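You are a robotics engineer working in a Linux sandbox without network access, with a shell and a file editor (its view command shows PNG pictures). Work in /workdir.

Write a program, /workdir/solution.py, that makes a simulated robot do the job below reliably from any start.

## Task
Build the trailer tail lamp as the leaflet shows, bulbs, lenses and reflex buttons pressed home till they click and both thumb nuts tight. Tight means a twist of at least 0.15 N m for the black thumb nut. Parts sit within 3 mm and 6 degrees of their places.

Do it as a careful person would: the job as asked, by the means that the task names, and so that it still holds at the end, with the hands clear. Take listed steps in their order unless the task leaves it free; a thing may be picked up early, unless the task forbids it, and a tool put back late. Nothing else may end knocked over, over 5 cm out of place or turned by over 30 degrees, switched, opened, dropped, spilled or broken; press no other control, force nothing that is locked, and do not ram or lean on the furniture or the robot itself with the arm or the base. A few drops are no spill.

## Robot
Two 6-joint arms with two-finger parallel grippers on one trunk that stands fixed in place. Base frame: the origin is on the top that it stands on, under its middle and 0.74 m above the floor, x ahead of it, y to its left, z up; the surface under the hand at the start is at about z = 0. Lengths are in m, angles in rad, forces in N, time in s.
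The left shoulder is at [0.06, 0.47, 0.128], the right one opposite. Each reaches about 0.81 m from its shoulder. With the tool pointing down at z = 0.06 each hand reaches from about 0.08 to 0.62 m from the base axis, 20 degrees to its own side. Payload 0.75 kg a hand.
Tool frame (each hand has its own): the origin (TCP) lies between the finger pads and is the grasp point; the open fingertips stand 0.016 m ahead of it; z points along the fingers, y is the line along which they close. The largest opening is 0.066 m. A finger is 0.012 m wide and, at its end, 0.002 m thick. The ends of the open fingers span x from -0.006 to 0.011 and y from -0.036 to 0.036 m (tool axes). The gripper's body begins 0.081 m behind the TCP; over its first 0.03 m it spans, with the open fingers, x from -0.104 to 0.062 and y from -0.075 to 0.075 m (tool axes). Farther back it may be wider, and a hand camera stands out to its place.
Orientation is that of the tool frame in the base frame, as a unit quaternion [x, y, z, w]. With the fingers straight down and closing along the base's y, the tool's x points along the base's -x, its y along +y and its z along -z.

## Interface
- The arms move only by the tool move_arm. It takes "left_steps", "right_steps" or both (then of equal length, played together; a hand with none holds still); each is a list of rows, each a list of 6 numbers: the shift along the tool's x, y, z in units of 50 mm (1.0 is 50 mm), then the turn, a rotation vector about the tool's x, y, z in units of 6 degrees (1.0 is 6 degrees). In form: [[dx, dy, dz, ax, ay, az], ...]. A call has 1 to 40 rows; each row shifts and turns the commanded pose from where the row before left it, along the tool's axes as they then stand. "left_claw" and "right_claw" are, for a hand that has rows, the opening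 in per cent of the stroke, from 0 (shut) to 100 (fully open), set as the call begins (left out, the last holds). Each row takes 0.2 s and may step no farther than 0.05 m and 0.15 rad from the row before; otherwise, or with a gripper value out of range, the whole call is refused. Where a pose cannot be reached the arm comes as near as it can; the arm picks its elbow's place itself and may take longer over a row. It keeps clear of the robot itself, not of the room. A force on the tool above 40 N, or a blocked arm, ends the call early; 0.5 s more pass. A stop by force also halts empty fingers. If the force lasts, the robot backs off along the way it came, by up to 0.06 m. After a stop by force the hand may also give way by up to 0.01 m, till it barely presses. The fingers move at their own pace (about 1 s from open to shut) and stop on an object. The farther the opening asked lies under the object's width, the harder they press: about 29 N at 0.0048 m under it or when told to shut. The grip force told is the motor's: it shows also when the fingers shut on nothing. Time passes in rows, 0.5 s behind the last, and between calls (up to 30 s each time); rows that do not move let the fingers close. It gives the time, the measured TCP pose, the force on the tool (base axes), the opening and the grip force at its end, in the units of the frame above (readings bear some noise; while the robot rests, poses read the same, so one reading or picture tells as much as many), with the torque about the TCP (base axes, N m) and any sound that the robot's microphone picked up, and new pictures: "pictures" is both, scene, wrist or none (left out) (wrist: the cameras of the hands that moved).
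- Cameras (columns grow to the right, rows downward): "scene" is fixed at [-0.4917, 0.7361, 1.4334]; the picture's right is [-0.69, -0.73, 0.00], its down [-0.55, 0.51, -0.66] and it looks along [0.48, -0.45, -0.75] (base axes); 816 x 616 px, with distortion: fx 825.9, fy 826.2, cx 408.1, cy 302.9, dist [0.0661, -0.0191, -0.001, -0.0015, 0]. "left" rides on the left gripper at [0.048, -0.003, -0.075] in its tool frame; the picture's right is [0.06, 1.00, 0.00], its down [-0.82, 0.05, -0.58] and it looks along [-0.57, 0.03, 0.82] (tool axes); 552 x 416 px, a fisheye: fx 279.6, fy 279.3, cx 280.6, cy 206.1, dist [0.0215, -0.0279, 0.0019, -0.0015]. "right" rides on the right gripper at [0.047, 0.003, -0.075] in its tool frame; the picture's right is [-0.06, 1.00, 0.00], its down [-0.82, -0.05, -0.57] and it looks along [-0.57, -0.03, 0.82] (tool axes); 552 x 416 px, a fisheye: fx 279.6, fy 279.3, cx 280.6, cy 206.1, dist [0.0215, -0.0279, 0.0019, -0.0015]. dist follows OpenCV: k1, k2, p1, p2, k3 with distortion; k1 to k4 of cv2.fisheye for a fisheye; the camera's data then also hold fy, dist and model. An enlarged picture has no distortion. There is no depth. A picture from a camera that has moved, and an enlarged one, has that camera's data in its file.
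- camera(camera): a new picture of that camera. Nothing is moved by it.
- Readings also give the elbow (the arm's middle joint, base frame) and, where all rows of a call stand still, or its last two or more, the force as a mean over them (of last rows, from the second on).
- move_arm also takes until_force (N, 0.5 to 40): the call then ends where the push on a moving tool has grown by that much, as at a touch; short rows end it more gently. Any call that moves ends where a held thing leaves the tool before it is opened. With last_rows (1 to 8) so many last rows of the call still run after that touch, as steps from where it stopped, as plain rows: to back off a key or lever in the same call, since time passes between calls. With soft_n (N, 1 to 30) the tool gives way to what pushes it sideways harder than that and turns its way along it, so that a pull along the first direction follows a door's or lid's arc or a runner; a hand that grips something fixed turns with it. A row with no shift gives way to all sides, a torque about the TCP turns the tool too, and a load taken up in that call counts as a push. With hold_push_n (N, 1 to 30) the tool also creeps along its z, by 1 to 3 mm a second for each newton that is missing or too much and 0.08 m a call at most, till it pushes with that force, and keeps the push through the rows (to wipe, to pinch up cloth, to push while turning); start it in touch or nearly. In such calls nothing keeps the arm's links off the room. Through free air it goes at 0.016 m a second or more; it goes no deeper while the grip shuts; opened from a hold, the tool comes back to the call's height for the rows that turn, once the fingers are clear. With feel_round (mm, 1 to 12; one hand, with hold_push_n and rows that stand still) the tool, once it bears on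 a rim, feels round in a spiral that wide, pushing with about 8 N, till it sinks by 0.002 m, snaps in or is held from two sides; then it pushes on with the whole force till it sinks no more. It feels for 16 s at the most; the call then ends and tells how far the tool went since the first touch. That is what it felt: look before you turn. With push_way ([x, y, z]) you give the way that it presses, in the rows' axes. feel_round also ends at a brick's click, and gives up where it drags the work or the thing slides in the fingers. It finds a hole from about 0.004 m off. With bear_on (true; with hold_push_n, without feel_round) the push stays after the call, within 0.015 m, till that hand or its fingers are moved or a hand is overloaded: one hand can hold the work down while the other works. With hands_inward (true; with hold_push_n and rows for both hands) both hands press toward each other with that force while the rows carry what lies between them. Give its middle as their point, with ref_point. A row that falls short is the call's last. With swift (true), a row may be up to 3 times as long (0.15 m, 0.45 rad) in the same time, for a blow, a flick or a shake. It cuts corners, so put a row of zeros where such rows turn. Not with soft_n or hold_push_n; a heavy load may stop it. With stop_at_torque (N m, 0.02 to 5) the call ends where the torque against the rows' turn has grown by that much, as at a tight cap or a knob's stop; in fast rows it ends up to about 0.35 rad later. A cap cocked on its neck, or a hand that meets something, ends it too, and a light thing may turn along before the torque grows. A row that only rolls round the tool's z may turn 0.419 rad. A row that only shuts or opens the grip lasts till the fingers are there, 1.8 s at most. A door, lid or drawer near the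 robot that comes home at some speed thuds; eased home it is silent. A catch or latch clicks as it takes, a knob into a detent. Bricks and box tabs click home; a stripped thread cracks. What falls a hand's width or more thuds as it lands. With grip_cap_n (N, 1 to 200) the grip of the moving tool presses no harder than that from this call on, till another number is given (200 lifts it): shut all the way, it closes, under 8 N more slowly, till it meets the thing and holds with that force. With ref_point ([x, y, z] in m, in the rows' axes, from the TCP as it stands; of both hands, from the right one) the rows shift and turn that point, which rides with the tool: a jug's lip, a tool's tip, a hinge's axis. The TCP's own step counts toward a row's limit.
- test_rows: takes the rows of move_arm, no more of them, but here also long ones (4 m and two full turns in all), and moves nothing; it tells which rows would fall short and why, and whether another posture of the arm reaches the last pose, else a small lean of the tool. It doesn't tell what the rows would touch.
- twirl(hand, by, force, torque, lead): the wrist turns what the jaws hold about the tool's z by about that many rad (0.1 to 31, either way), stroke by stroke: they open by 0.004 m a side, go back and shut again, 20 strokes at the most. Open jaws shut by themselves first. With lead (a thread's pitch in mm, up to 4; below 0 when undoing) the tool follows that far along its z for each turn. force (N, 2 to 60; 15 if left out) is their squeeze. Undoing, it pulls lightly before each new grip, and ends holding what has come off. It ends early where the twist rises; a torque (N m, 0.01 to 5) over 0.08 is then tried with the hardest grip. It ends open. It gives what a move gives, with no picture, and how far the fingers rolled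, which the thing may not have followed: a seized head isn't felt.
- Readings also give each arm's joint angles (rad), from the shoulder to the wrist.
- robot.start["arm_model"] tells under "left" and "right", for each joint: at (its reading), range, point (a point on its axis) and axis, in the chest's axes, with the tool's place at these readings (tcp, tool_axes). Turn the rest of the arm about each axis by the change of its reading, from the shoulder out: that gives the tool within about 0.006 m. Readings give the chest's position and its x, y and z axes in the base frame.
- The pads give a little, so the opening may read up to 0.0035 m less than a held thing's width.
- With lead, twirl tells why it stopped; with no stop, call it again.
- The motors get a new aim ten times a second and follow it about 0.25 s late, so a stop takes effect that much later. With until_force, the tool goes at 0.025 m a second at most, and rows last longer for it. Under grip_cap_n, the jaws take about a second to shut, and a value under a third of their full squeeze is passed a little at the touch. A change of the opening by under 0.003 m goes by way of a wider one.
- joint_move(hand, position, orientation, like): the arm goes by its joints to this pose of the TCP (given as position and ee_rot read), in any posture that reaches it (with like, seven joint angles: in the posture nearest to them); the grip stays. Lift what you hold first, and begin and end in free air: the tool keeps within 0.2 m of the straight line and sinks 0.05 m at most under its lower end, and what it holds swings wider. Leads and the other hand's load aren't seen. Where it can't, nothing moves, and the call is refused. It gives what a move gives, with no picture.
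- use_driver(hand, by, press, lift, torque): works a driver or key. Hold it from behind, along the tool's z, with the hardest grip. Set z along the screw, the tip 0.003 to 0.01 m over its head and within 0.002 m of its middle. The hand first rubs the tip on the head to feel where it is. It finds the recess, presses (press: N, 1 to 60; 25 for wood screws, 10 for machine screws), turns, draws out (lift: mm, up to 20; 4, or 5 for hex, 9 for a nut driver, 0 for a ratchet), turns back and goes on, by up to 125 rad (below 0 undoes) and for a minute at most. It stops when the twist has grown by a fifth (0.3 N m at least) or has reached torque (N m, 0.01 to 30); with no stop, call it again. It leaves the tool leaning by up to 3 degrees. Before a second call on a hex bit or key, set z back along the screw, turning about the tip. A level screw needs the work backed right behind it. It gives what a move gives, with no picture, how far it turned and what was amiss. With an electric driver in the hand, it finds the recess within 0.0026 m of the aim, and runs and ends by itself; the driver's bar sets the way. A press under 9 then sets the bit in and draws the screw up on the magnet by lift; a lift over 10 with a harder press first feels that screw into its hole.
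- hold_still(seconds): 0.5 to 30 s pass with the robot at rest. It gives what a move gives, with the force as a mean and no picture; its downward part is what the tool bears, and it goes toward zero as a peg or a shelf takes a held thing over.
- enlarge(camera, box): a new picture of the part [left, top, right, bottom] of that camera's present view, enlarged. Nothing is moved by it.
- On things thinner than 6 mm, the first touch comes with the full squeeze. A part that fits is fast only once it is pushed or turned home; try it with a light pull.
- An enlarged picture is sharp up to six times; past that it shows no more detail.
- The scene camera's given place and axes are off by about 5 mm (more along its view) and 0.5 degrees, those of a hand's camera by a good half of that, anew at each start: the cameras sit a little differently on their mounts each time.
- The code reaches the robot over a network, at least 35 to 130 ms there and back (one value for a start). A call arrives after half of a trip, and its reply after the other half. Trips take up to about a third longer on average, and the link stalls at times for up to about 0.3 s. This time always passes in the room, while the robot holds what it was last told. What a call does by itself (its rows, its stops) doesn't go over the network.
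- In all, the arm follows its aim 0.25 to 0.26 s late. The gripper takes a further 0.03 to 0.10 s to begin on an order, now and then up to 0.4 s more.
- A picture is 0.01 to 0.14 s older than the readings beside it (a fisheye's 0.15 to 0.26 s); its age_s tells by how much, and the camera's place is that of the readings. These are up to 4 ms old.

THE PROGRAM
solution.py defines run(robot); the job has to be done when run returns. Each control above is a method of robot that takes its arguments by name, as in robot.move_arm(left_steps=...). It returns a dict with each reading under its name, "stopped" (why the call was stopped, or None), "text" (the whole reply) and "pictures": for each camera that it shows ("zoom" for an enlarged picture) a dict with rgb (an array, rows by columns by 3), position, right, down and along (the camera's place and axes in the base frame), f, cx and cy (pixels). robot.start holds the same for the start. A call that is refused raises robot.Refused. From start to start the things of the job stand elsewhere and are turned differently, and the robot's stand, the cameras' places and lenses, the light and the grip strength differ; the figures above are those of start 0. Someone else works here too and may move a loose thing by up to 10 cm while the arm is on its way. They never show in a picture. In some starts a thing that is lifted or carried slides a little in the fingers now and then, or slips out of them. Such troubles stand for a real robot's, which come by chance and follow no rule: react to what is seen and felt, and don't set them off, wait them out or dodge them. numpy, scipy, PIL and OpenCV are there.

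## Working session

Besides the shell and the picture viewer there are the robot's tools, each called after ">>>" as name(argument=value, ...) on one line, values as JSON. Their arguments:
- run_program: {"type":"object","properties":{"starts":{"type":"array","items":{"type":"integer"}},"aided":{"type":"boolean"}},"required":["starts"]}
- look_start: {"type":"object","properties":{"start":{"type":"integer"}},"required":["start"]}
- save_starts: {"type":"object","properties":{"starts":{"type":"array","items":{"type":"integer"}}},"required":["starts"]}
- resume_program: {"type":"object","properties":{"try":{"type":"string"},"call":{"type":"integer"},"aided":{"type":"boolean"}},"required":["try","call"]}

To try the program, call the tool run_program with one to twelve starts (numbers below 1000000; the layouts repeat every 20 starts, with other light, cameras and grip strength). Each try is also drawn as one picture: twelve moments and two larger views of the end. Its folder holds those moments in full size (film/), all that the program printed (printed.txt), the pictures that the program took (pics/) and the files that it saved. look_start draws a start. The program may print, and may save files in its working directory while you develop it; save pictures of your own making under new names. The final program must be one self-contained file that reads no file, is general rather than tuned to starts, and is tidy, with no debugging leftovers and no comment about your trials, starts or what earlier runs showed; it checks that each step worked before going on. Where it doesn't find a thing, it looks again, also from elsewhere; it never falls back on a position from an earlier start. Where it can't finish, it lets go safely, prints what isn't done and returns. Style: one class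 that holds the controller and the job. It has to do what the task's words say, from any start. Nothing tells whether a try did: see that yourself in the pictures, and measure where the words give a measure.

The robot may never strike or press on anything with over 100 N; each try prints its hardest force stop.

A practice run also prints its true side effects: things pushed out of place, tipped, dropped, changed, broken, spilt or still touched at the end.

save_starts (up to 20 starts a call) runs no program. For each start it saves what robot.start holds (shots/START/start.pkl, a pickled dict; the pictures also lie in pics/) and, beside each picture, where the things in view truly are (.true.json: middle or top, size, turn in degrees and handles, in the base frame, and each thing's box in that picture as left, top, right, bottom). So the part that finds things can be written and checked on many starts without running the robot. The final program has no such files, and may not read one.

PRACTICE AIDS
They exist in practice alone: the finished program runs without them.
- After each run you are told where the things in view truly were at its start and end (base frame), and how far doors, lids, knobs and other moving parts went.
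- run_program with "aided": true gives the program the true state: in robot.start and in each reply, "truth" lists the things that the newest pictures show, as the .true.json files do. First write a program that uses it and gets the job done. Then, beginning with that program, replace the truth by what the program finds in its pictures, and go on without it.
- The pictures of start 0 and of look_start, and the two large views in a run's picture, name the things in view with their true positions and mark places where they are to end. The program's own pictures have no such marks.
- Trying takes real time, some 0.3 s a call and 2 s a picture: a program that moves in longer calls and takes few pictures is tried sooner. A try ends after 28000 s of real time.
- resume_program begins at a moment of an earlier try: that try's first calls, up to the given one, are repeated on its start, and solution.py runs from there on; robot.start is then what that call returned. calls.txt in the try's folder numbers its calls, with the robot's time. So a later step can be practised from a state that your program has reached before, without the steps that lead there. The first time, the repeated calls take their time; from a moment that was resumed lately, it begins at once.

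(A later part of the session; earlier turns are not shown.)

```bash
cd /workdir; cat src/40_eyes.py src/90_tail.py; cat exp/w.py exp/r.py dev/tracer.py dev/ld.py
```

```text
    # ------------------------------------------------------------------ pictures

    def told_camera(self, picture):
        axes = np.array([picture["right"], picture["down"], picture["along"]]).T
        return self.pose(Rotation.from_matrix(axes).as_matrix(), picture["position"])

    @staticmethod
    def project(view, points, camera=None):
        camera = view.camera if camera is None else camera
        x, y, z = np.moveaxis((np.asarray(points) - camera[:3, 3]) @ camera[:3, :3], -1, 0)
        if view.dist is None:
            scale = 1.0 / np.maximum(z, 1e-4)
        else:
            radius = np.hypot(x, y) + 1e-12
            angle = np.minimum(np.arctan2(radius, z), 1.4)
            scale = angle * np.polyval(np.r_[view.dist[::-1], 1.0], angle ** 2) / radius
        return np.stack([x * scale, y * scale], -1) * view.focus + view.middle

    def rays(self, view, pixels):
        """The directions, in the camera's frame, in which these pixels look."""
        flat = (np.asarray(pixels) - view.middle) / view.focus
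        if view.dist is None:
            return self.unit(np.concatenate([flat, np.ones_like(flat[..., :1])], -1))
        angles = np.linspace(0.0, 1.4, 200)
        radii = angles * np.polyval(np.r_[view.dist[::-1], 1.0], angles ** 2)
        angle = np.interp(np.linalg.norm(flat, axis=-1), radii, angles)[..., None]
        return np.concatenate([self.unit(flat) * np.sin(angle), np.cos(angle)], -1)

    @staticmethod
    def sample(image, pixels):
        shape = pixels.shape[:-1]
        flat = np.clip(pixels, -9.0, 2000.0).astype(np.float32).reshape(shape[0], -1, 2)
        return cv2.remap(image, flat, None, cv2.INTER_LINEAR).reshape(shape + image.shape[2:])

    def view_of(self, arm, picture):
        view = Record(
            arm=arm, rgb=picture["rgb"], focus=np.array([picture["f"], picture.get("fy", picture["f"])]),
            middle=np.array([picture["cx"], picture["cy"]]), opening=self.opening(arm),
            dist=np.array(picture["dist"]) if picture.get("model") == "fisheye" else None)
        q = self.invert(arm, self.told_camera(picture) @ np.linalg.inv(arm.mount), arm.q)
        view.q = arm.q if q is None else q
        view.camera = self.tool_at(arm, view.q) @ self.mount_of(arm)
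        self.mask_fingers(view)
        self.develop(view)
        return view

    def look(self, arm, at=None, radius=0.035):
        """A new picture: the whole view, or enlarged round a point of the work frame."""
        self.settle()
        if at is None:
            view = self.view_of(arm, self.call("camera", camera=arm.name)["pictures"][arm.name])
            arm.lens = view
            return view
        camera = self.tool_at(arm) @ self.mount_of(arm)
        size = np.array(arm.lens.rgb.shape[1::-1])
        half = np.clip(arm.lens.focus[0] * radius / np.linalg.norm(at - camera[:3, 3]), 40.0, 170.0)
        middle = np.clip(self.project(arm.lens, at, camera), half, size - half)
        box = [int(value) for value in np.r_[middle - half, middle + half]]
        return self.view_of(arm, self.call("enlarge", camera=arm.name, box=box)["pictures"]["zoom"])

    def look_at(self, arm, thing, radius):
        return self.look(arm) if thing.kind == "bezel" else self.look(arm, self.middle_of(thing), radius)

    def finger_edges(self, opening, side):
        """One finger's outline in the tool frame: inner edge, tip, outer edge."""
        corners = np.array([(-24.1, 6.3, -50.0), (-1.7, 0.0, 16.0), (8.5, 0.0, 16.0),
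                            (8.5, 1.6, 16.0), (15.8, 17.5, -20.0)]) / 1000.0
        return (corners + (0.0, opening / 2, 0.0)) * (1, side, 1)

    def mask_fingers(self, view):
        """Adds the masks of what the lens shows well, and of what the fingers leave free of that."""
        height, width = view.rgb.shape[:2]
        grid = np.stack(np.meshgrid(np.arange(0.5, width, 2), np.arange(0.5, height, 2)), -1)
        mount, rays = self.mount_of(view.arm), self.rays(view, grid)
        inside = rays[..., 2] > (0.56 if view.dist is not None else 0.0)
        rays, free = rays @ mount[:3, :3].T, inside.copy()
        for side in (1, -1):
            corners = self.finger_edges(view.opening, side) - mount[:3, 3]
            beyond = [side * rays @ self.unit(np.cross(corners[i + 1], corners[i])) < 0.012 for i in (0, 1, 3)]
            free &= ~(beyond[0] & ((beyond[1] & beyond[2]) | (rays[..., 0] < -0.64 * rays[..., 2])))
        free &= rays[..., 2] > 0.25
        view.free, view.inside = (cv2.resize(mask.astype(np.float32), (width, height)) for mask in (free, inside))

    def develop(self, view):
        """Adds the picture with its colours evened by those of the board or the mat."""
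        pixels = view.rgb[::2, ::2][view.free[::2, ::2] > 0.5].astype(np.float32) + 1.0
        red, green, blue = pixels.T
        wood = (red > green * 1.04) & (red < green * 1.35) & (blue < green * 0.9) & (blue > green * 0.55)
        mat = (green > red * 1.15) & (green > blue * 1.04) & (green > 40)

        def usual(ground):
            return np.median(ground[ground[:, 1] >= np.percentile(ground[:, 1], 40)], axis=0)
        if wood.sum() > max(0.15 * mat.sum(), 0.02 * len(pixels)):
            view.arm.gain = COLOURS["wood"] / usual(pixels[wood])
            if mat.mean() > 0.2 and view.dist is not None:
                self.mat_colours.append(view.arm.gain * usual(pixels[mat]))
        elif mat.mean() > 0.02:
            view.arm.gain = np.median(self.mat_colours, axis=0) / usual(pixels[mat])
        view.image = cv2.GaussianBlur((view.rgb * view.arm.gain).astype(np.float32), (0, 0), 0.7)

    def blank_out(self, view, things):
        """Takes what these things cover out of the view's free part."""
        covered = np.zeros(view.free.shape, np.uint8)
        for cloud in (cloud for thing in things for cloud in self.solids(thing)):
            cloud = cloud + 0.002 * self.unit(cloud - cloud.mean(axis=0))
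            if ((cloud - view.camera[:3, 3]) @ view.camera[:3, 2]).min() > 0.01:
                cv2.fillConvexPoly(covered, cv2.convexHull(np.round(self.project(view, cloud)).astype(np.int32)), 1)
        view.free = view.free * (1 - covered)

    # ------------------------------------------------------------------ fitting outlines

    def profiles(self, view, points, tangents, reach):
        """Pixels on lines across an outline, the lines' directions and the steps along them."""
        pixels = self.project(view, points)
        along = self.unit(self.project(view, points + 1e-4 * tangents) - pixels)
        across = along[:, ::-1] * (-1, 1)
        step = max(0.5, reach / 14)
        offsets = np.arange(-int(reach / step) - 4, int(reach / step) + 5) * step
        lines = pixels[:, None] + offsets[:, None] * across[:, None]
        strips = [self.sample(view.image, lines + k * along[:, None]) for k in (-1.0, 0.0, 1.0)]
        colours, span = sum(strips) / 3, max(1, round(1 / step))
        slopes = np.zeros_like(colours)
        slopes[:, span:-span] = colours[:, 2 * span:] - colours[:, :-2 * span]
        return Record(pixels=pixels, across=across, offsets=offsets, step=step, lines=lines,
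                      colours=colours, slopes=slopes, askew=(strips[2] - strips[0]) * span * step)

    @staticmethod
    def response(profiles, contrasts):
        """The strength of the colour steps along each line: of the expected ones, or of any."""
        if contrasts is None:
            across, along = (np.linalg.norm(slopes / np.sqrt(profiles.colours / 160 + 0.1), axis=2)
                             for slopes in (profiles.slopes, profiles.askew))
            return np.maximum(across - 1.5 * along, 0.0)
        along = np.maximum(np.einsum("ndc,nc->nd", profiles.slopes, contrasts), 0.0)
        return along ** 2 / (np.linalg.norm(profiles.slopes, axis=2) + 1e-6)

    @staticmethod
    def peaks(profiles, response, valid):
        """The offsets and strengths of the three strongest edges on each line."""
        tops = np.zeros_like(response)
        tops[:, 1:-1] = response[:, 1:-1] * ((response[:, 1:-1] >= response[:, :-2]) & valid[:, :-2]
                                             & (response[:, 1:-1] > response[:, 2:]) & valid[:, 2:])
        tops[:, :3] = tops[:, -3:] = 0.0
        rows = np.arange(len(tops))[:, None]
        best = np.clip(np.argsort(-tops, axis=1)[:, :3], 1, tops.shape[1] - 2)
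        a, b, c = response[rows, best - 1], response[rows, best], response[rows, best + 1]
        fine = np.clip(0.5 * (a - c) / np.minimum(a - 2 * b + c, -1e-6), -0.5, 0.5)
        return profiles.offsets[best] + profiles.step * fine, tops[rows, best]

    @staticmethod
    def match(offsets, strengths, expected, width):
        """Each line's likely edge near the expected offset, and the belief in it."""
        weights = (np.minimum(strengths / 8.0, 6.0) ** 2 * (strengths > 4.0)
                   * np.exp(-0.5 * ((offsets - expected[:, None]) / width) ** 2))
        total = weights.sum(axis=1)
        return (weights * offsets).sum(axis=1) / (total + 1e-12), total / (total + 0.5)

    def pixel_slopes(self, view, points, profiles, pivot):
        """How far each point moves across its outline as the points shift, and turn about a pivot."""
        shifts = np.stack([((self.project(view, points + 1e-5 * e) - profiles.pixels) * profiles.across).sum(1)
                           for e in np.eye(3)], 1) / 1e-5
        return np.hstack([shifts, np.cross(points - pivot, shifts)])

    def track(self, view, outline, reaches, doubt, mask):
        """Moves the view's camera till a known outline lies on the picture's edges."""
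        first, prior = view.camera, np.linalg.inv(doubt)
        for reach in reaches:
            points, tangents, contrasts = outline(view.camera[:3, 3])
            profiles = self.profiles(view, points, tangents, reach)
            valid = self.sample(mask, profiles.lines) > 0.99
            seen = valid[:, valid.shape[1] // 2]
            offsets, strengths = self.peaks(profiles, self.response(profiles, contrasts), valid)
            slopes = -self.pixel_slopes(view, points, profiles, view.camera[:3, 3])
            step, moved = np.zeros(6), self.difference(view.camera, first)
            for width in reach * np.array([0.6, 0.4, 0.3, 0.2]):
                edges, beliefs = self.match(offsets, strengths, slopes @ step, width)
                weights = beliefs * seen / (2 * width) ** 2
                information = slopes.T @ (weights[:, None] * slopes)
                step = np.linalg.solve(information + prior, slopes.T @ (weights * edges) - prior @ moved)
            view.camera = self.nudged(view.camera, step)
        count = (beliefs * seen).sum()
        return Record(share=count / max(seen.sum(), 1), count=count, information=information)

    def add_sighting(self, arm, q, camera, information, floor):
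        floor = np.repeat(floor, 3)
        values, vectors = np.linalg.eigh(np.outer(floor, floor) * information / 4)
        root = np.sqrt(np.abs(values) / (1 + np.abs(values)))[:, None] * vectors.T / floor
        arm.sightings.append(Record(q=q, camera=camera, root=root, slope=None))
        self.calibrate(arm)

    def contrast(self, left, right):
        return self.unit(np.subtract(COLOURS[right], COLOURS[left]))

    def housing_outline(self, eye, board=False):
        """The edges of the housing that show from a place, with their colour steps."""
        pieces = []

        def add(points, tangents, inner, outer):
            pieces.append(np.hstack(np.broadcast_arrays(points, tangents, self.contrast(inner, outer))))

        def box(x0, x1, y0, y1, z, inner, outer, spacing, rounding=0.0, sides=range(4)):
            corners = np.array([(x0, y0, z), (x1, y0, z), (x1, y1, z), (x0, y1, z)])
            for side in sides:
                a, b = corners[side], corners[(side + 1) % 4]
                along = self.unit(b - a)
                out = np.array([along[1], -along[0], 0.0])
                points = np.linspace(a, b, int(np.linalg.norm(b - a) / spacing) + 2)[1:-1]
                if rounding:
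                    if (eye - a) @ out > 0:
                        continue
                    points = points - rounding * (out + UP)
                    points += rounding * self.unit(np.cross(along, eye - points))
                add(points, along, inner, outer)

        def ring(middle, radius, inner, outer, far):
            angles = np.arange(24) * np.pi / 12
            out = np.c_[np.cos(angles), np.sin(angles), np.zeros(24)]
            out = out[far * out @ (eye - middle) < -0.002]
            add(middle + radius * out, np.cross(UP, out), inner, outer)

        filled = {thing.slot for thing in self.things}
        for colour, (x, y) in SOCKETS.items():
            box(-0.0297, -0.0181, y - 0.0221, y + 0.0221, APRON[3], colour, "grey", 0.0025)
            if ("bowl", colour) not in filled:
                ring(np.array([x, y, 0.0477]), 0.0103, colour, "black", 1)
                ring(np.array([x, y, 0.0477]), 0.0075, "hole", colour, -1)
        for side, (x, y) in SEATS.items():
            if ("button", side) not in filled:
                ring(np.array([x, y, 0.024]), 0.0101, "black", "grey", 1)
        box(-0.0642, 0.062, -0.1419, 0.1419, APRON[3], "grey", "wood", 0.007, 0.0051, [3])
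        box(-0.0642, -0.019, -0.1419, 0.1419, APRON[3], "grey", "wood", 0.004, 0.0051, [0, 2])
        box(-0.0089, 0.0572, -0.1361, 0.1361, 0.0326, "black", "wood", 0.007, 0.0032, [1])
        box(-0.0089, 0.0572, -0.1361, 0.1361, 0.0326, "black", "grey", 0.007, 0.0032, [3])
        if board:
            box(BOARD[0], BOARD[1], -BOARD[2], BOARD[2], BOARD[3], "wood", "mat", 0.011, 0.001)
        return np.split(np.vstack(pieces), 3, axis=1)

    def bezel_outline(self, eye):
        """The edges of the bezel's upper face; each is given with the way out of the metal."""
        pieces = []

        def arc(y, radius, outward, keep):
            out = self.circle(1.0, 0.0, 2 * int(4 + 700 * radius))
            points = radius * out + (0.0, y, 0.004)
            pieces.append(np.hstack([points, outward * out])[keep(points)])

        for y in (-0.072, 0.0, 0.072):
            arc(y, 0.030, 1, lambda points: np.abs(points[:, 0]) > 0.014)
            arc(y, 0.0248, -1, lambda points: points[:, 2] > 0)
        for side in (1, -1):
            arc(0.12 * side, 0.0125, 1, lambda points: np.abs(points[:, 1]) > 0.12)
            arc(0.12 * side, 0.0036, -1, lambda points: points[:, 2] > 0)
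            for y in (0.031, 0.036, 0.041, 0.103, 0.109, 0.115):
                pieces.append([(0.0125 * x, y * side, 0.004, x, 0.0, 0.0) for x in (1, -1)])
        points, out = np.split(np.vstack(pieces), 2, axis=1)
        wall = ((self.unit(eye - points) * out).sum(axis=1) > 0.15) & (np.abs(points[:, 1]) < 0.11)
        return np.vstack([points, points[wall] - 0.004 * UP]), np.cross(UP, np.vstack([out, out[wall]])), None

    def leaflet_outline(self, eye):
        """The lower edge of the leaflet and the lower ends of its sides."""
        corners = np.array([(0.06 * LEAFLET[2], -LEAFLET[1], 0.06), (0.0, -LEAFLET[1], 0.0),
                            (0.0, LEAFLET[1], 0.0), (0.06 * LEAFLET[2], LEAFLET[1], 0.06)])
        pieces = [np.hstack(np.broadcast_arrays(np.linspace(a, b, count)[1:-1], self.unit(a - b),
                                                self.contrast("white", "mat")))
                  for a, b, count in zip(corners, corners[1:], (12, 50, 12))]
        return np.split(np.vstack(pieces), 3, axis=1)

    def sight_housing(self, view):
        """Measures the view's camera against housing and board, and recalibrates the arm with it."""
        arm, first = view.arm, view.camera
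        doubt = self.doubt(arm, view.q)
        widest = 3.0 * view.focus[0] * (np.sqrt(np.diag(doubt)[:3].max()) / first[2, 3]
                                        + np.sqrt(np.diag(doubt)[3:].max()))
        finest = 2.5 if view.dist is not None else 4.0
        reaches = [reach for reach in (30, 30, 20, 12, 8, 5) if finest < reach < 1.5 * widest] + [finest] * 2
        fit = self.track(view, lambda eye: self.housing_outline(eye, True), reaches, 4 * doubt, view.free)
        good = fit.share > 0.7 and fit.count > 40
        if good:
            self.add_sighting(arm, view.q, view.camera, fit.information, (0.0003, 0.001))
        view.camera = self.tool_at(arm, view.q) @ self.mount_of(arm)
        return good

    def sight_fingers(self, view):
        """Measures how the camera sits on the hand, from a picture of the fully open fingers."""
        def outline(eye):
            pieces = []
            for side in (1, -1):
                corners = self.finger_edges(0.066, side)
                for i, count in ((0, 30), (1, 14), (3, 30)):
                    points = np.linspace(corners[i], corners[i + 1], count + 2)[1:-1]
                    along = self.unit(corners[i + 1] - corners[i])
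                    pieces.append(np.hstack(np.broadcast_arrays(points, along, -side * self.unit(np.ones(3)))))
            return np.split(np.vstack(pieces), 3, axis=1)

        arm, camera = view.arm, view.camera
        view.camera = self.mount_of(arm)
        doubt = np.diag([0.004 ** 2] * 3 + [0.003 ** 2] * 3)
        fit = self.track(view, outline, (50, 40, 30, 20, 12, 8, 5, 3, 3), doubt, view.inside)
        measured, view.camera = view.camera, camera
        if fit.share > 0.85:
            self.add_sighting(arm, None, measured, fit.information, (0.0001, 0.002))
        return fit.share > 0.85

    def from_above(self, view, image, xs, ys, z):
        """An image of the view, drawn as seen from above on a level; rows go with x, columns with y."""
        pixels = self.project(view, np.stack(np.broadcast_arrays(xs[:, None], ys, z), -1))
        return self.sample(image, pixels), self.sample(view.free, pixels)

    def spot_housing(self, view):
        """The housing's likely pose in the frame that the view's camera is given in."""
        cell, best = 0.005, (0.0, None)
        xs, ys = (middle + np.arange(-0.55, 0.6, cell) for middle in view.camera[:2, 3])
        colours, free = self.from_above(view, view.image, xs, ys, 0.02)
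        red, green, blue = np.moveaxis(colours + 8.0, -1, 0)
        warm = np.clip(((red - blue) / green - 0.17) / 0.12, -1, 1)
        cold = (warm < 0) * (green < 1.15 * red + 10)
        features = (np.dstack([warm, cold * np.clip((green - 95) / 25, -1, 1)]) * free[..., None]).astype(np.float32)
        grid = np.stack(np.meshgrid(*[np.arange(-36, 37) * cell] * 2, indexing="ij"), -1)
        for yaw in np.radians(np.arange(-180, 180, 6)):
            x, y = np.moveaxis(grid @ self.turn(yaw * UP)[:2, :2], -1, 0)
            inner = (np.abs(x) < APRON[1]) & (np.abs(y) < APRON[2])
            outer = (np.abs(x) < APRON[1] + 0.03) & (np.abs(y) < APRON[2] + 0.03)
            template = np.dstack([outer - 2.0 * inner, inner * np.sign(BLOCK[0] - x)]).astype(np.float32)
            scores = cv2.matchTemplate(features, template, cv2.TM_CCORR) / np.abs(template).sum()
            _, score, _, (column, row) = cv2.minMaxLoc(scores)
            if score > best[0]:
                best = score, self.pose(self.turn(yaw * UP), (xs[row + 36], ys[column + 36], 0.0))
        return best


def run(robot):
    LampBuilder(robot).run()
def run(robot):
    import tracer; tracer.start(LampBuilder,robot).run()
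def run(robot):
    import tracer; tracer.start(LampBuilder,robot,('025_start0',439)).run()
"dev wrapper: prints what the builder does, and saves checkpoints"
import sys,time,pickle,os
import numpy as np
from types import SimpleNamespace as Record
from harness import *
def fmt(v): return '['+' '.join('%.1f'%x for x in v)+']'
LOG=[None]
def traced(cls):
    class T(cls):
        def n(s): return s.n0+len(s.robot.calls)
        def say(s,*a): print(s.n(),*a,file=LOG[0],flush=True)
        def nm(s,t): return '%s/%s'%(t.kind,t.colour)
        def where(s,t): return fmt(s.middle_of(t)*1000)+' t%.0f'%np.degrees(np.arccos(np.clip(t.pose[2,2],-1,1)))
        def checkpoint(s):
            d={k:v for k,v in s.__dict__.items() if k not in('robot','shapes','get_bearings','checkpoint')}
            for a in s.arms: a.lens=Record(arm=a,focus=a.lens.focus,middle=a.lens.middle,dist=a.lens.dist,rgb=np.zeros(a.lens.rgb.shape[:2]+(0,)))
            pickle.dump((s.robot.start['arm_model'],d),open('ck%d.pkl'%s.n(),'wb'))
        def advance(s):
            s.checkpoint(); s.say('== advance',s.open_slots()[0],'t=%.0f'%s.reply['time_s'],'real %.0f'%(time.time()-s.t0)); return super().advance()
        def call(s,c,**k):
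            r=super().call(c,**k)
            if r.get('heard'): s.say('  HEARD',r['heard'])
            if r.get('stopped'): s.say('  STOPPED',r['stopped'][:150])
            if c=='move_arm' and 'out of reach' in r['text']: s.say('  SHORT',[l for l in r['text'].split('\n') if 'out of reach' in l][0][:200])
            return r
        def take_stock(s,views,*a):
            n=list(s.things); super().take_stock(views,*a)
            s.say('stock',len(views),'views;',', '.join('%s %s %.2f'%(s.nm(t),s.where(t),t.score) for t in s.things if not any(t is u for u in n)),'; missing',s.missing())
        def identify(s,*a):
            s.last=super().identify(*a); return s.last
        def inspect(s,arm,p,sorts,spread):
            r=super().inspect(arm,p,sorts,spread); t=s.last; s.say('  inspect',arm.name,fmt(p*1000),'->',s.nm(t),s.where(t),'%.2f'%t.score,'' if r else 'REJECTED'); return r
        def plan(s,t,slot):
            m=super().plan(t,slot)
            if m is None: s.say('  NO PLAN',s.nm(t),slot); return m
            f=lambda T:'lean %.0f roll %.0f str %.3f'%(np.degrees(np.arccos(-T[2,2])),np.degrees(s.bearing(T,s.shoulder(m.arm))[1]),s.stretch(m.arm,T))
            s.say('  plan',s.nm(t),slot[1],m.arm.name,'%.1f'%m.cost,f(m.pick),'->','SEAT' if m.slot else 'spot '+fmt(m.end[:3,3]*1000)+' t%.0f'%np.degrees(np.arccos(m.end[2,2])),f(m.put)); return m
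        def pick(s,m):
            p=s.middle_of(m.thing); s.picking=(m.thing,p)
            super().pick(m); s.say('  picked, opening',s.opening(m.arm))
        def lower(s,arm,tool,heights,*a,**k):
            if getattr(s,'picking',None) and heights[0]<0.03:
                t,p=s.picking; s.picking=None; s.say('  last look',fmt((s.middle_of(t)-p)*1000),'%.2f'%t.score)
            s.stages=[]; s.goal=tool
            try: r=super().lower(arm,tool,heights,*a,**k)
            finally: st,s.stages=s.stages,None
            s.say('  lower',' '.join(st)); return r
        def press(s,arm,tool,depths):
            s.stages=[]; s.goal=tool
            r=super().press(arm,tool,depths); st,s.stages=s.stages,None
            if st: s.say('  press',' '.join(st),s.clicks)
            return r
        def glide(s,arm,tool,*a,**k):
            r=super().glide(arm,tool,*a,**k)
            if getattr(s,'stages',None) is not None:
                d=s.difference(s.tool_at(arm),s.goal)*1000; s.stages.append('%.0f:(%.1f %.1f %.1f F%.0f)'%((tool[2,3]-s.goal[2,3])*1000,*d[:3],s.reply[arm.name+'_wrist_force'][2]))
            return r
        def fit(s,*a):
            r=super().fit(*a); s.fits=getattr(s,'fits',[])[-5:]+[r]; return r
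        def check_grip(s,arm):
            g=arm.grip; super().check_grip(arm); h=np.array([0,0,STEPS[arm.held.kind].hold])
            s.say('  grip',fmt(s.apply(g,h)*1000),'moved',fmt((s.apply(arm.grip,h)-s.apply(g,h))*1000),fmt(np.degrees(s.difference(arm.grip,g)[3:])),' '.join('%.2f'%f.edges for f in s.fits[-4:]))
        def sight_lamp(s,arm,tool):
            n=s.n(); super().sight_lamp(arm,tool); d=s.difference(s.housing.pose,np.eye(4)); s.say('  lamp',fmt(d[:3]*1000),'yaw %.2f'%np.degrees(d[5]),'%.2f'%s.housing.score,'from',fmt((s.tool_at(arm)-tool)[:2,3]*1000),'calls',s.n()-n)
        def stroke(s,arm,tool,*a,**k):
            n=s.n(); r=super().stroke(arm,tool,*a,**k)
            s.say('  stroke',a,k.get('squeeze',''),'T %.2f'%r,fmt((s.tool_at(arm)-tool)[:3,3]*1000),s.n()-n,s.tr('nut')); return r
        def tr(s,name):
            L=s.reply.get('truth') or []; L=L['things'] if isinstance(L,dict) else L
            return ' '.join('%.0f/%.0f'%(t['yaw'],t['foot_top_z'][0]*1000) for t in L if name in t['name'] and t['centre'][2]>0.04)
        def check_seat(s,arm,t):
            r=super().check_seat(arm,t)
            s.say('  seat',s.nm(t),r,' | '.join('%.2f %s t%.0f'%(f.edges,fmt((f.pose-t.pose)[:3,3]*1000),np.degrees(np.arccos(min(1,f.pose[2,2])))) for f in s.fits[-3:])); return r
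        def attempt(s,action):
            def f():
                try: action()
                except Exception as e: s.say('  TROUBLE',repr(e)); s.stages=None; raise
            return super().attempt(f)
    global STEPS
    STEPS=cls.run.__globals__['STEPS']
    return T
def start(cls,robot,resume=None):
    T=traced(cls); LOG[0]=open('trace.txt','w')
    if resume is None:
        b=T(Rec(robot)); b.n0=0
    else:
        run,n=resume; model,d=pickle.load(open(f'/workdir/runs/{run}/ck{n}.pkl','rb'))
        b=T(Record(start=pickle.load(open(f'/workdir/runs/{run}/start.pkl','rb')))); st=b.robot.start
        b.__dict__.update(d); b.__dict__.setdefault('clicks',0); b.settled=False; [setattr(a.lens,'arm',a) for a in b.arms]; b.robot=Rec(robot); b.robot.start=st; b.n0=n; b.get_bearings=lambda:None
        b.checkpoint=lambda:None if b.n()==n else T.checkpoint(b)
    pickle.dump(b.robot.start,open('start.pkl','wb'))
    b.t0=time.time(); return b
"loads a checkpoint offline"
import sys; sys.path.insert(0,'/workdir/dev')
from harness import *
from lamp import *
def load(run,n,cls=LampBuilder):
    model,d=pickle.load(open(f'/workdir/runs/{run}/ck{n}.pkl','rb'))
    b=cls(Record(start=pickle.load(open(f'/workdir/runs/{run}/start.pkl','rb'))))
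    b.__dict__.update(d); [setattr(a.lens,'arm',a) for a in b.arms]
    return b
```

```bash
cd /workdir/runs; ls; for s in 41 42 45 47 49 51 52 54; do echo "== $s"; grep -c . 032_start$s/trace.txt; grep -E "TROUBLE" 032_start$s/trace.txt | cut -c1-120 | awk '{$1="";print}' | sort | uniq -c; tail -1 032_start$s/trace.txt | cut -c1-150; done; du -sh .; df -h /workdir | tail -1
```

```text
002_start0
003_start0
004_start2
005_start2
005_start5
006_start15
007_start15
008_start0
008_start1
008_start5
008_start7
009_start1
009_start14
009_start2
009_start9
010_start5
011_start5
012_start5
013_start5
014_start5
015_start2
015_start5
016_start2
017_start5
018_start5
019_start5
020_start5
021_start5
022_start5
023_start21
023_start22
023_start27
023_start29
023_start31
023_start32
023_start33
023_start34
024_start5
025_start0
025_start3
025_start5
026_start0
027_start0
028_start0
029_start0
030_start3
030_start5
031_start5
032_start41
032_start42
032_start45
032_start47
032_start49
032_start51
032_start52
032_start54
== 41
344
      1  TROUBLE RuntimeError('the bowl is no longer where it was')
      4  TROUBLE RuntimeError('the bulb is no longer where it was')
1232   seat button/red True 0.92 [0.5 -0.3 0.1] t1 | 0.92 [0.5 -0.3 0.1] t1 | 0.32 [1.3 0.4 12.6] t2
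== 42
217
     12  TROUBLE RuntimeError('the fingers have missed the bulb')
      1  TROUBLE RuntimeError('the right hand does not get where it should')
497   SHORT right hand out of reach, approached as far as the arm can: row 25 (row 25: joint 6 at its end (1 is at the shoulder); short by 0.021 m and
== 45
296
      8  TROUBLE RuntimeError('the fingers have lost the nut')
888   seat button/red True 0.95 [0.7 0.5 0.7] t1 | 0.95 [0.7 0.5 0.7] t1 | 0.23 [1.5 -0.2 12.4] t1
== 47
345
      1  TROUBLE RuntimeError('the nut does not go in')
1042   seat button/red True 0.96 [-0.3 0.1 0.5] t0 | 0.96 [-0.3 0.1 0.5] t0 | 0.29 [0.8 0.1 14.6] t1
== 49
299
      1  TROUBLE RuntimeError('the fingers have lost the nut')
903   seat button/red True 0.97 [0.2 0.2 0.7] t0 | 0.97 [0.2 0.3 0.7] t0 | 0.28 [1.2 -2.0 9.6] t3
== 51
309
      4  TROUBLE RuntimeError('the fingers have lost the nut')
944   seat button/red True 0.95 [-0.2 0.4 0.2] t1 | 0.94 [-0.3 0.4 0.2] t0 | 0.33 [0.9 0.5 15.1] t3
== 52
167
     12  TROUBLE RuntimeError('no bezel can be taken')
      1  TROUBLE RuntimeError('the bulb is no longer where it was')
537   TROUBLE RuntimeError('no bezel can be taken')
== 54
305
914   seat button/red True 0.94 [-0.1 0.7 0.3] t0 | 0.94 [-0.1 0.7 0.3] t0 | 0.36 [1.0 1.2 11.8] t0
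4.3G	.
/dev/vda        252G  5.9G   76G   8% /
```

```bash
cd /workdir/runs; grep -n -A200 "advance ('nut'" 032_start45/trace.txt | cut -c1-210 | grep -v "stroke () 200" | head -150
```

```text
129:448 == advance ('nut', 'left') t=551 real 767
130-456   inspect right [128.1 -117.2 15.9] -> nut/black [127.2 -116.9 18.9] t1 0.87 
131-456   plan nut/black right right 0.0 lean 1 roll 4 str 0.527 -> SEAT lean 0 roll 15 str 0.470
132-459   lower 47:(0.3 0.7 47.8 F3) 37:(-0.0 0.2 37.7 F4)
133-461   last look [0.2 -0.0 -0.4] 0.80
134-464   lower 22:(0.2 -0.0 23.2 F4) 9:(-0.8 -1.1 9.0 F4) 0:(-0.5 -0.8 0.1 F3)
135-466   picked, opening 0.0238
136-469   lamp [0.0 0.2 0.3] yaw -0.05 0.82 from [18.2 47.1] calls 3
137-470   grip [1.0 0.0 11.0] moved [-0.8 0.3 0.6] [0.0 -0.5 0.0] 0.89 0.88 0.87 0.11
138-476   lower 34:(-0.1 -0.6 34.1 F4) 21:(-1.6 0.7 21.2 F3) 12:(-0.2 -1.1 11.9 F2) 3:(0.2 -0.3 3.7 F4) -2:(0.5 -0.5 0.6 F11)
139-481   seat nut/black True 0.63 [0.5 -0.0 1.0] t4 | 0.67 [0.4 -0.4 2.1] t4 | 0.34 [0.5 -0.1 13.4] t2
140:481 == advance ('nut', 'left') t=592 real 820
141-484   lamp [0.3 0.4 0.1] yaw -0.11 0.88 from [-4.6 7.1] calls 3
142-489   lower 35:(0.6 -0.1 34.2 F3) 20:(0.8 -0.1 18.3 F3) 8:(0.3 0.4 8.5 F3) 0:(-0.5 -0.3 0.6 F4)
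172-553   stroke () 7 T 0.03 [0.6 0.2 1.4] 2 -57/41
173-555   stroke () 7 T 0.05 [0.1 0.2 1.5] 2 -125/41
174-557   stroke () 7 T 0.07 [0.2 0.2 0.9] 2 168/41
175-558   HEARD pop
176-559   stroke () 7 T 0.10 [-0.5 1.1 1.9] 2 158/41
177:562 == advance ('nut', 'left') t=785 real 1242
178-568   inspect right [-202.2 -92.9 9.8] -> nut/black [-201.8 -93.4 10.6] t11 0.82 
179-568   plan nut/black left left 3.7 lean 2 roll 86 str 0.561 -> SEAT lean 10 roll -35 str 0.474
180-573   lower 47:(-1.4 -0.9 44.9 F3) 37:(-1.4 -1.6 35.2 F4)
181-575   last look [-0.3 0.7 0.0] 0.68
182-578   lower 22:(-2.1 -1.2 21.1 F4) 9:(-1.8 -1.2 8.6 F4) 0:(-1.1 -0.6 -1.1 F3)
183-580   picked, opening 0.0238
184-583   lamp [-0.3 0.3 0.1] yaw -0.05 0.81 from [0.5 -12.2] calls 3
185-584   grip [0.7 0.0 8.6] moved [-0.0 -0.4 0.4] [-0.1 -2.0 -0.0] 0.72 0.71 0.73 0.71
186-590   lower 34:(-0.3 0.2 34.0 F3) 21:(0.6 -1.2 22.5 F3) 12:(0.6 -1.7 13.0 F4) 3:(0.5 -0.1 4.7 F4) -2:(0.7 0.4 0.9 F16)
187-595   seat nut/black True 0.61 [0.8 0.7 0.2] t1 | 0.59 [0.8 0.9 1.1] t1 | 0.63 [0.8 1.0 1.4] t0
188:595 == advance ('nut', 'left') t=834 real 1313
189-598   lamp [-0.5 -0.0 -0.1] yaw -0.26 0.87 from [6.0 -10.2] calls 3
190-603   lower 35:(-1.9 0.1 35.2 F5) 20:(0.7 -1.0 20.4 F3) 8:(0.7 -1.0 8.6 F4) 0:(0.4 -0.4 0.2 F3)
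220-667   stroke () 7 T 0.02 [0.6 0.1 1.4] 2 67/41 158/41
221-669   stroke () 7 T 0.08 [0.9 -0.0 1.3] 2 2/41 158/41
222-671   stroke () 7 T 0.11 [0.5 0.1 1.2] 2 -52/41 158/41
223-673   stroke () 7 T 0.05 [0.5 -0.3 1.5] 2 -60/41 158/41
224:676 == advance ('nut', 'left') t=1027 real 1706
225-679   lamp [-0.5 -0.3 -0.0] yaw -0.22 0.87 from [4.5 -6.5] calls 3
226-684   lower 35:(-0.7 0.4 34.7 F3) 20:(0.3 -0.0 19.4 F3) 8:(0.1 0.1 7.9 F3) 0:(0.5 -0.3 0.6 F3)
227-685   HEARD snap
228-686   stroke (12,)  T 0.27 [0.3 -0.1 0.7] 2 -96/41 158/41
229-688   stroke (30,)  T 0.26 [-0.0 -0.5 0.6] 2 -98/41 158/41
230-696   lamp [0.3 0.1 -0.1] yaw -0.10 0.86 from [-6.5 8.2] calls 5
231-701   lower 35:(0.2 -0.8 36.1 F3) 20:(-0.2 0.0 21.3 F4) 8:(-0.1 0.2 9.1 F3) 0:(-1.1 -1.2 0.6 F3)
232-703   stroke (12,)  T 0.33 [-0.4 -0.6 1.4] 2 -98/41 132/41
233-708   TROUBLE RuntimeError('the fingers have lost the nut')
234:708 == advance ('nut', 'right') t=1088 real 1806
235-711   lamp [2.3 3.4 -0.1] yaw 0.40 0.83 from [-6.3 6.7] calls 3
236-716   lower 35:(0.8 -0.1 34.6 F3) 20:(0.1 -1.1 20.2 F3) 8:(0.2 -1.0 7.9 F4) 0:(0.3 -0.9 1.0 F3)
237-721   TROUBLE RuntimeError('the fingers have lost the nut')
238:721 == advance ('nut', 'right') t=1105 real 1832
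239-724   lamp [4.6 6.4 0.1] yaw 1.20 0.85 from [-5.8 7.3] calls 3
240-729   lower 35:(0.6 -0.4 34.1 F1) 20:(0.5 0.3 20.4 F2) 8:(1.1 -0.9 8.4 F3) 0:(0.1 -0.5 -0.0 F3)
241-731   stroke (12,)  T 0.15 [0.3 -0.5 0.0] 2 -97/41 124/41
242-736   TROUBLE RuntimeError('the fingers have lost the nut')
243:736 == advance ('nut', 'right') t=1133 real 1880
244-739   lamp [6.6 9.1 -0.0] yaw 1.66 0.85 from [-5.2 5.4] calls 3
245-744   lower 35:(-0.3 -1.3 35.8 F4) 20:(-0.3 0.1 19.7 F2) 8:(0.8 -0.3 7.1 F4) 0:(0.8 -0.2 -0.5 F4)
246-746   stroke (12,)  T 0.31 [0.6 -0.1 1.2] 2 -97/41 122/41
247-751   TROUBLE RuntimeError('the fingers have lost the nut')
248:751 == advance ('nut', 'right') t=1160 real 1927
249-754   lamp [8.6 11.5 -0.1] yaw 2.38 0.83 from [-6.5 6.8] calls 3
250-759   lower 35:(0.9 -0.2 35.6 F3) 20:(1.0 0.7 20.9 F4) 8:(0.7 1.0 8.0 F3) 0:(-0.3 -0.7 0.2 F3)
251-764   TROUBLE RuntimeError('the fingers have lost the nut')
252:764 == advance ('nut', 'right') t=1177 real 1952
253-767   lamp [10.6 13.4 -0.1] yaw 3.05 0.82 from [-6.4 6.2] calls 3
254-772   lower 35:(1.1 -0.1 33.6 F2) 20:(0.4 -0.3 20.3 F3) 8:(0.4 -0.2 7.6 F3) 0:(0.2 -0.3 1.6 F5)
255-774   stroke (12,)  T 0.15 [0.8 0.2 0.3] 2 -95/41 121/41
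256-779   TROUBLE RuntimeError('the fingers have lost the nut')
257:779 == advance ('nut', 'right') t=1204 real 2002
258-782   lamp [12.1 15.6 -0.0] yaw 3.67 0.83 from [-5.8 7.9] calls 3
259-787   lower 35:(0.3 0.9 35.4 F4) 20:(-0.2 0.2 20.2 F3) 8:(-0.1 0.4 8.3 F3) 0:(0.3 0.6 0.4 F4)
260-789   stroke (12,)  T 0.23 [0.7 -0.1 -0.5] 2 -95/41 120/41
261-794   TROUBLE RuntimeError('the fingers have lost the nut')
262:794 == advance ('nut', 'right') t=1232 real 2052
263-797   lamp [13.8 17.3 -0.1] yaw 4.21 0.84 from [-4.9 7.3] calls 3
264-802   lower 35:(0.0 1.3 35.1 F3) 20:(0.8 0.8 20.2 F3) 8:(-0.3 -1.0 9.1 F3) 0:(-0.5 -1.1 1.7 F2)
265-807   TROUBLE RuntimeError('the fingers have lost the nut')
266:807 == advance ('nut', 'right') t=1249 real 2080
267-810   lamp [15.2 18.9 -0.1] yaw 4.81 0.83 from [-6.0 7.4] calls 3
268-815   lower 35:(0.0 -0.4 35.5 F2) 20:(0.1 -0.5 19.8 F3) 8:(0.4 0.7 8.2 F3) 0:(0.5 0.3 -0.3 F4)
269-817   stroke (12,)  T 0.18 [0.8 0.2 0.1] 2 -93/41 119/41
270-819   stroke (30,)  T 0.20 [0.6 0.4 0.7] 2 -93/41 118/41
271-821   stroke (30,)  T 0.28 [0.5 -0.1 0.5] 2 -93/41 118/41
272-823   stroke (30,)  T 0.22 [1.2 0.3 1.2] 2 -93/41 118/41
273-826 == advance ('button', 'left') t=1296 real 2180
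274-834   inspect left [-45.1 356.4 18.8] -> button/red [-43.0 359.5 19.2] t0 0.96 
275-834   plan button/red left left 2.2 lean 10 roll -3 str 0.270 -> SEAT lean 10 roll 30 str 0.428
276-837   lower 47:(0.6 -0.8 47.3 F4) 37:(1.2 -0.8 38.1 F4)
277-839   last look [-0.0 -0.2 -0.3] 0.98
278-842   lower 22:(0.6 -0.7 23.2 F4) 9:(1.1 -0.7 10.1 F4) 0:(1.1 -0.7 0.3 F3)
279-844   picked, opening 0.0325
280-847   lamp [14.7 18.2 0.3] yaw 4.77 0.77 from [44.9 -19.3] calls 3
281-848   grip [3.2 0.0 10.8] moved [0.1 0.0 -0.0] [0.1 0.1 0.0] 0.92 0.92 0.87 0.92
282-853   HEARD snap
283-853   lower 32:(1.6 -0.0 31.4 F3) 19:(0.5 0.0 18.1 F3) 10:(0.9 -0.5 9.8 F2) -2:(0.4 -0.1 0.1 F9)
284-858   seat button/red True 0.98 [0.7 0.2 0.2] t0 | 0.98 [0.7 0.2 0.3] t0 | 0.98 [0.7 0.2 0.3] t0
285-858 == advance ('button', 'right') t=1339 real 2234
286-864   inspect left [123.8 410.0 8.8] -> button/red [123.5 411.2 11.5] t12 0.94 
287-864   plan button/red right left 4.4 lean 9 roll 61 str 0.340 -> SEAT lean 15 roll 15 str 0.557
288-867   lower 47:(-4.1 3.5 47.5 F3) 37:(-2.6 3.3 37.4 F4)
289-869   last look [-0.0 -0.2 -0.3] 0.95
290-872   lower 22:(-1.8 1.9 22.2 F4) 9:(0.4 1.6 8.4 F4) 0:(0.7 0.5 0.5 F4)
291-874   picked, opening 0.0325
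292-877   lamp [14.0 18.0 0.2] yaw 5.38 0.73 from [12.2 3.7] calls 3
293-878   grip [2.6 0.0 10.5] moved [0.2 -0.3 1.3] [-0.3 -4.0 0.1] 0.84 0.83 0.84 0.81
294-883   HEARD snap
295-883   lower 32:(-0.9 -1.3 37.3 F2) 19:(-0.9 1.0 13.3 F-2) 10:(0.3 -2.0 13.2 F1) -2:(0.6 -0.3 -0.6 F3)
296-888   seat button/red True 0.95 [0.7 0.5 0.7] t1 | 0.95 [0.7 0.5 0.7] t1 | 0.23 [1.5 -0.2 12.4] t1
```

```bash
cd /workdir/runs; cut -c1-330 032_start42/trace.txt | sed -n 1,110p
```

```text
81 stock 24 views; bezel/None [-125.0 0.1 22.0] t0 0.67, lens/red [8.3 -239.0 29.9] t0 0.80, lens/white [109.4 36.2 30.2] t1 0.66, lens/orange [0.8 -371.5 31.1] t2 0.72, button/red [66.3 211.2 19.6] t3 0.82, button/red [-18.5 312.3 18.3] t26 0.69, nut/black [67.3 -172.1 17.1] t3 0.87, nut/black [-107.9 -181.1 16.9] t2 0.87, bulb
81 == advance ('bowl', 'orange') t=94 real 193
89   inspect left [-127.8 183.8 20.2] -> bowl/None [-127.6 183.2 20.7] t0 0.84 
89   plan bowl/None orange left 0.1 lean 0 roll 2 str 0.380 -> SEAT lean 0 roll 4 str 0.556
92   lower 47:(0.1 -0.6 48.7 F4) 37:(0.1 -0.2 38.2 F4)
94   last look [-0.2 -0.1 -0.1] 0.83
97   lower 22:(0.3 -0.4 23.4 F4) 9:(0.4 -0.4 10.4 F4) 0:(0.7 -1.2 1.7 F3)
99   picked, opening 0.035
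102   lamp [-0.4 -0.0 0.4] yaw -0.04 0.87 from [6.1 -3.8] calls 3
103   grip [3.1 0.0 11.4] moved [0.3 -0.4 0.1] [-0.1 -0.3 0.0] 0.73 0.75 0.75 0.73
110   lower 41:(0.4 0.4 40.9 F3) 28:(-0.3 0.6 28.1 F4) 19:(-0.2 0.2 17.8 F3) 10:(-0.4 0.2 9.3 F3) 4:(-0.1 0.6 3.9 F4) -2:(-0.1 0.3 1.6 F15)
115   seat bowl/None True 0.74 [-0.6 0.6 2.5] t2 | 0.71 [1.3 -0.6 0.8] t3 | 0.48 [-0.3 0.5 12.1] t2
115 == advance ('bowl', 'red') t=154 real 257
123   inspect right [104.6 -62.0 20.7] -> bowl/None [103.9 -61.8 21.2] t0 0.87 
123   plan bowl/None white right 0.1 lean 0 roll -4 str 0.559 -> SEAT lean 0 roll 1 str 0.503
126   lower 47:(0.3 -0.3 46.5 F3) 37:(0.4 -0.4 37.4 F3)
128   last look [0.2 0.1 -0.0] 0.84
131   lower 22:(0.0 -0.4 21.1 F3) 9:(-0.5 -1.0 8.1 F4) 0:(0.0 -0.4 -1.0 F3)
133   picked, opening 0.0348
136   lamp [-0.1 0.1 0.3] yaw 0.06 0.88 from [8.0 8.9] calls 3
137   grip [1.6 0.0 9.7] moved [0.1 0.1 0.6] [-0.1 -0.4 -0.0] 0.67 0.67 0.67 0.67
144   lower 41:(-0.3 -0.4 39.7 F3) 28:(-0.7 -0.5 27.6 F3) 19:(0.5 0.3 18.3 F3) 10:(-0.2 -0.1 9.6 F3) 4:(-0.0 0.1 3.6 F3) -2:(0.0 0.3 1.2 F10)
149   seat bowl/None True 0.70 [1.4 1.7 -0.1] t5 | 0.70 [1.4 1.7 -0.1] t5 | 0.42 [1.8 2.2 6.7] t2
149 == advance ('bowl', 'red') t=196 real 309
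157   inspect left [31.2 391.7 19.2] -> bowl/None [31.5 391.5 20.8] t0 0.83 
157   plan bowl/None red left 2.6 lean 15 roll -2 str 0.310 -> SEAT lean 15 roll -2 str 0.559
160   lower 47:(0.8 0.1 49.0 F5) 37:(0.3 0.6 38.4 F5)
162   last look [-0.1 -0.2 -0.5] 0.84
165   lower 22:(-0.4 -0.3 23.5 F4) 9:(-0.4 -0.0 10.0 F3) 0:(0.2 -0.2 1.1 F4)
167   picked, opening 0.0346
170   lamp [-0.4 0.2 0.8] yaw 0.03 0.85 from [0.6 -4.1] calls 3
171   grip [2.3 0.0 11.7] moved [0.1 -0.2 0.3] [-0.4 -0.4 0.1] 0.78 0.77 0.79 0.76
178   lower 41:(-0.6 -0.6 42.4 F2) 28:(-1.1 0.7 27.0 F3) 19:(-0.7 0.3 17.6 F3) 10:(0.2 -0.1 8.8 F4) 4:(0.1 0.3 4.5 F3) -2:(0.9 -0.5 0.9 F10)
183   seat bowl/None True 0.72 [0.5 -0.5 2.0] t0 | 0.71 [0.5 -0.5 2.0] t0 | 0.34 [0.3 0.4 8.6] t1
183 == advance ('bulb', 'orange') t=238 real 366
189   inspect left [-26.3 213.4 27.3] -> bulb/red [-26.3 212.6 27.4] t0 0.88 
189   plan bulb/red red left 2.8 lean 15 roll -1 str 0.362 -> SEAT lean 15 roll -2 str 0.562
192   lower 47:(0.0 0.2 48.9 F4) 37:(0.4 0.5 38.7 F4)
194   last look [0.1 0.1 0.4] 0.90
197   lower 22:(0.1 0.6 23.7 F3) 9:(0.1 0.6 9.8 F4) 0:(0.3 0.1 0.7 F4)
199   picked, opening 0.0176
202   lamp [-0.2 -0.9 0.4] yaw -0.09 0.87 from [-0.2 -5.2] calls 3
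203   grip [2.2 0.0 11.0] moved [-0.6 -0.5 -0.2] [0.2 -0.3 -0.0] 0.93 0.93 0.93 0.34
210   HEARD snap
210   lower 40:(-0.1 0.1 40.4 F2) 27:(0.2 -0.4 30.1 F3) 18:(-0.3 0.2 17.3 F3) 9:(0.5 -0.1 8.9 F3) 3:(0.1 0.2 3.9 F-0) -2:(0.5 0.5 1.1 F10)
215   seat bulb/red True 0.80 [-0.0 1.5 1.5] t1 | 0.60 [0.8 -1.5 1.8] t5 | 0.35 [1.2 -1.1 12.3] t6
215 == advance ('bulb', 'orange') t=275 real 416
221   inspect left [166.0 393.2 10.3] -> bulb/orange [166.5 393.5 10.1] t90 0.94 
221   plan bulb/orange orange left 15.3 lean 15 roll 12 str 0.547 -> spot [-206.8 201.2 9.5] t90 lean 15 roll -50 str 0.374
224   lower 47:(0.9 0.5 46.5 F4) 37:(0.6 0.1 36.8 F3)
226   last look [0.4 0.2 -0.2] 0.92
229   lower 22:(0.8 0.3 21.8 F4) 9:(0.7 0.0 9.9 F3) 0:(-0.0 0.1 0.1 F3)
231   picked, opening 0.0176
234   grip [1.8 0.0 8.8] moved [-1.1 -0.9 0.1] [0.0 0.8 -0.1] 0.87 0.87 0.88 0.30
238   lower 40:(-0.7 0.3 40.8 F3) 20:(-0.5 0.3 21.0 F4) 7:(-0.4 0.1 7.5 F4) -2:(-0.3 -0.3 0.2 F7)
241 == advance ('bulb', 'orange') t=316 real 462
247   inspect left [-220.3 187.7 9.8] -> bulb/orange [-219.7 188.3 10.8] t90 0.91 
247   plan bulb/orange orange right 14.7 lean 50 roll -51 str 0.503 -> spot [-220.0 -76.0 0.0] t0 lean 40 roll 1 str 0.509
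252   lower 47:(0.5 -0.4 46.7 F2) 37:(1.4 -0.5 35.8 F3)
254   last look [-0.6 -0.5 -0.7] 0.95
255   SHORT right hand out of reach, approached as far as the arm can: row 1 (row 1: the arm would meet the robot's body; short by 0.01 m and 0.0 rad)
255   lower 22:(2.2 -0.3 35.7 F2)
256   SHORT right hand out of reach, approached as far as the arm can: row 1 (row 1: the arm would meet the robot's body; short by 0.025 m and 0.035 rad)
256   lower -0:(2.2 -0.7 34.8 F3)
259   TROUBLE RuntimeError('the fingers have missed the bulb')
259 == advance ('bulb', 'orange') t=344 real 491
267   inspect left [-220.4 187.8 10.1] -> bulb/orange [-219.9 188.5 10.9] t90 0.91 
267   plan bulb/orange orange right 14.7 lean 50 roll -50 str 0.513 -> spot [-220.0 -76.0 0.0] t0 lean 40 roll 1 str 0.509
271   SHORT right hand out of reach, approached as far as the arm can: row 2 (row 2: the arm would meet the robot's body; short by 0.007 m and 0.0 rad)
272   SHORT right hand out of reach, approached as far as the arm can: row 1 (row 1: the arm would meet the robot's body; short by 0.025 m and 0.035 rad)
272   lower 47:(-2.8 2.6 75.8 F3) 37:(-2.8 2.4 75.4 F2)
274   last look [-0.7 -0.5 -0.4] 0.95
275   SHORT right hand out of reach, approached as far as the arm can: row 1 (row 1: the arm would meet the robot's body; short by 0.024 m and 0.035 rad)
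275   lower 22:(-2.0 2.6 73.6 F2)
276   SHORT right hand out of reach, approached as far as the arm can: row 1 (row 1: the arm would meet the robot's body; short by 0.026 m and 0.035 rad)
276   lower -0:(-2.0 2.5 73.3 F3)
279   TROUBLE RuntimeError('the fingers have missed the bulb')
279 == advance ('bulb', 'orange') t=382 real 526
287   inspect left [-220.6 188.0 10.5] -> bulb/orange [-219.9 188.3 10.8] t90 0.91 
287   plan bulb/orange orange right 14.7 lean 50 roll -49 str 0.514 -> spot [-220.0 -76.0 0.0] t0 lean 40 roll 1 str 0.509
290   SHORT right hand out of reach, approached as far as the arm can: row 30 (row 30: the arm would meet the robot's body; short by 0.008 m and 0.0 rad)
294   SHORT right hand out of reach, approached as far as the arm can: row 2 (row 2: the arm would meet the robot's body; short by 0.006 m and 0.0 rad)
295   SHORT right hand out of reach, approached as far as the arm can: row 1 (row 1: the arm would meet the robot's body; short by 0.026 m and 0.035 rad)
295   lower 47:(0.7 -4.0 73.9 F3) 37:(0.7 -4.1 73.5 F3)
297   last look [-0.7 -0.4 -0.7] 0.94
298   SHORT right hand out of reach, approached as far as the arm can: row 1 (row 1: the arm would meet the robot's body; short by 0.025 m and 0.035 rad)
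298   lower 22:(1.6 -4.1 73.5 F2)
299   SHORT right hand out of reach, approached as far as the arm can: row 1 (row 1: the arm would meet the robot's body; short by 0.026 m and 0.035 rad)
299   lower -0:(1.9 -4.2 73.1 F2)
302   TROUBLE RuntimeError('the fingers have missed the bulb')
302 == advance ('bulb', 'orange') t=426 real 565
303   SHORT right hand out of reach, approached as far as the arm can: row 25 (row 25: joint 6 at its end (1 is at the shoulder); short by 0.023 m and 0.052 rad)
310   inspect left [-220.6 187.9 10.2] -> bulb/orange [-219.9 188.5 11.1] t90 0.91 
310   plan bulb/orange orange right 14.7 lean 50 roll -51 str 0.506 -> spot [-220.0 -76.0 0.0] t0 lean 40 roll 1 str 0.509
314   SHORT right hand out of reach, approached as far as the arm can: row 6 (row 6: the arm would meet the robot's body; short by 0.006 m and 0.0 rad)
315   SHORT right hand out of reach, approached as far as the arm can: row 1 (row 1: the arm would meet the robot's body; short by 0.025 m and 0.035 rad)
315   lower 47:(3.4 -5.4 50.8 F3) 37:(3.4 -5.6 50.4 F3)
317   last look [-0.7 -0.7 -0.9] 0.93
318   SHORT right hand out of reach, approached as far as the arm can: row 1 (row 1: the arm would meet the robot's body; short by 0.027 m and 0.035 rad)
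318   lower 22:(4.0 -5.1 50.4 F2)
319   SHORT right hand out of reach, approached as far as the arm can: row 1 (row 1: the arm would meet the robot's body; short by 0.024 m and 0.035 rad)
319   lower -0:(3.9 -5.0 50.3 F3)
322   TROUBLE RuntimeError('the fingers have missed the bulb')
322 == advance ('bulb', 'orange') t=463 real 596
323   SHORT right hand out of reach, approached as far as the arm can: row 25 (row 25: joint 6 at its end (1 is at the shoulder); short by 0.007 m and 0.017 rad)
330   inspect left [-220.5 187.7 10.1] -> bulb/orange [-219.7 188.3 11.0] t90 0.91 
330   plan bulb/orange orange right 14.8 lean 50 roll -49 str 0.516 -> spot [-220.0 -76.0 0.0] t0 lean 40 roll 1 str 0.509
334   SHORT right hand out of reach, approached as far as the arm can: row 2 (row 2: the arm would meet the robot's body; short by 0.007 m and 0.0 rad)
335   SHORT right hand out of reach, approached as far as the arm can: row 1 (row 1: the arm would meet the robot's body; short by 0.025 m and 0.035 rad)
335   lower 47:(0.8 -0.1 78.6 F3) 37:(0.8 -0.2 78.2 F3)
```

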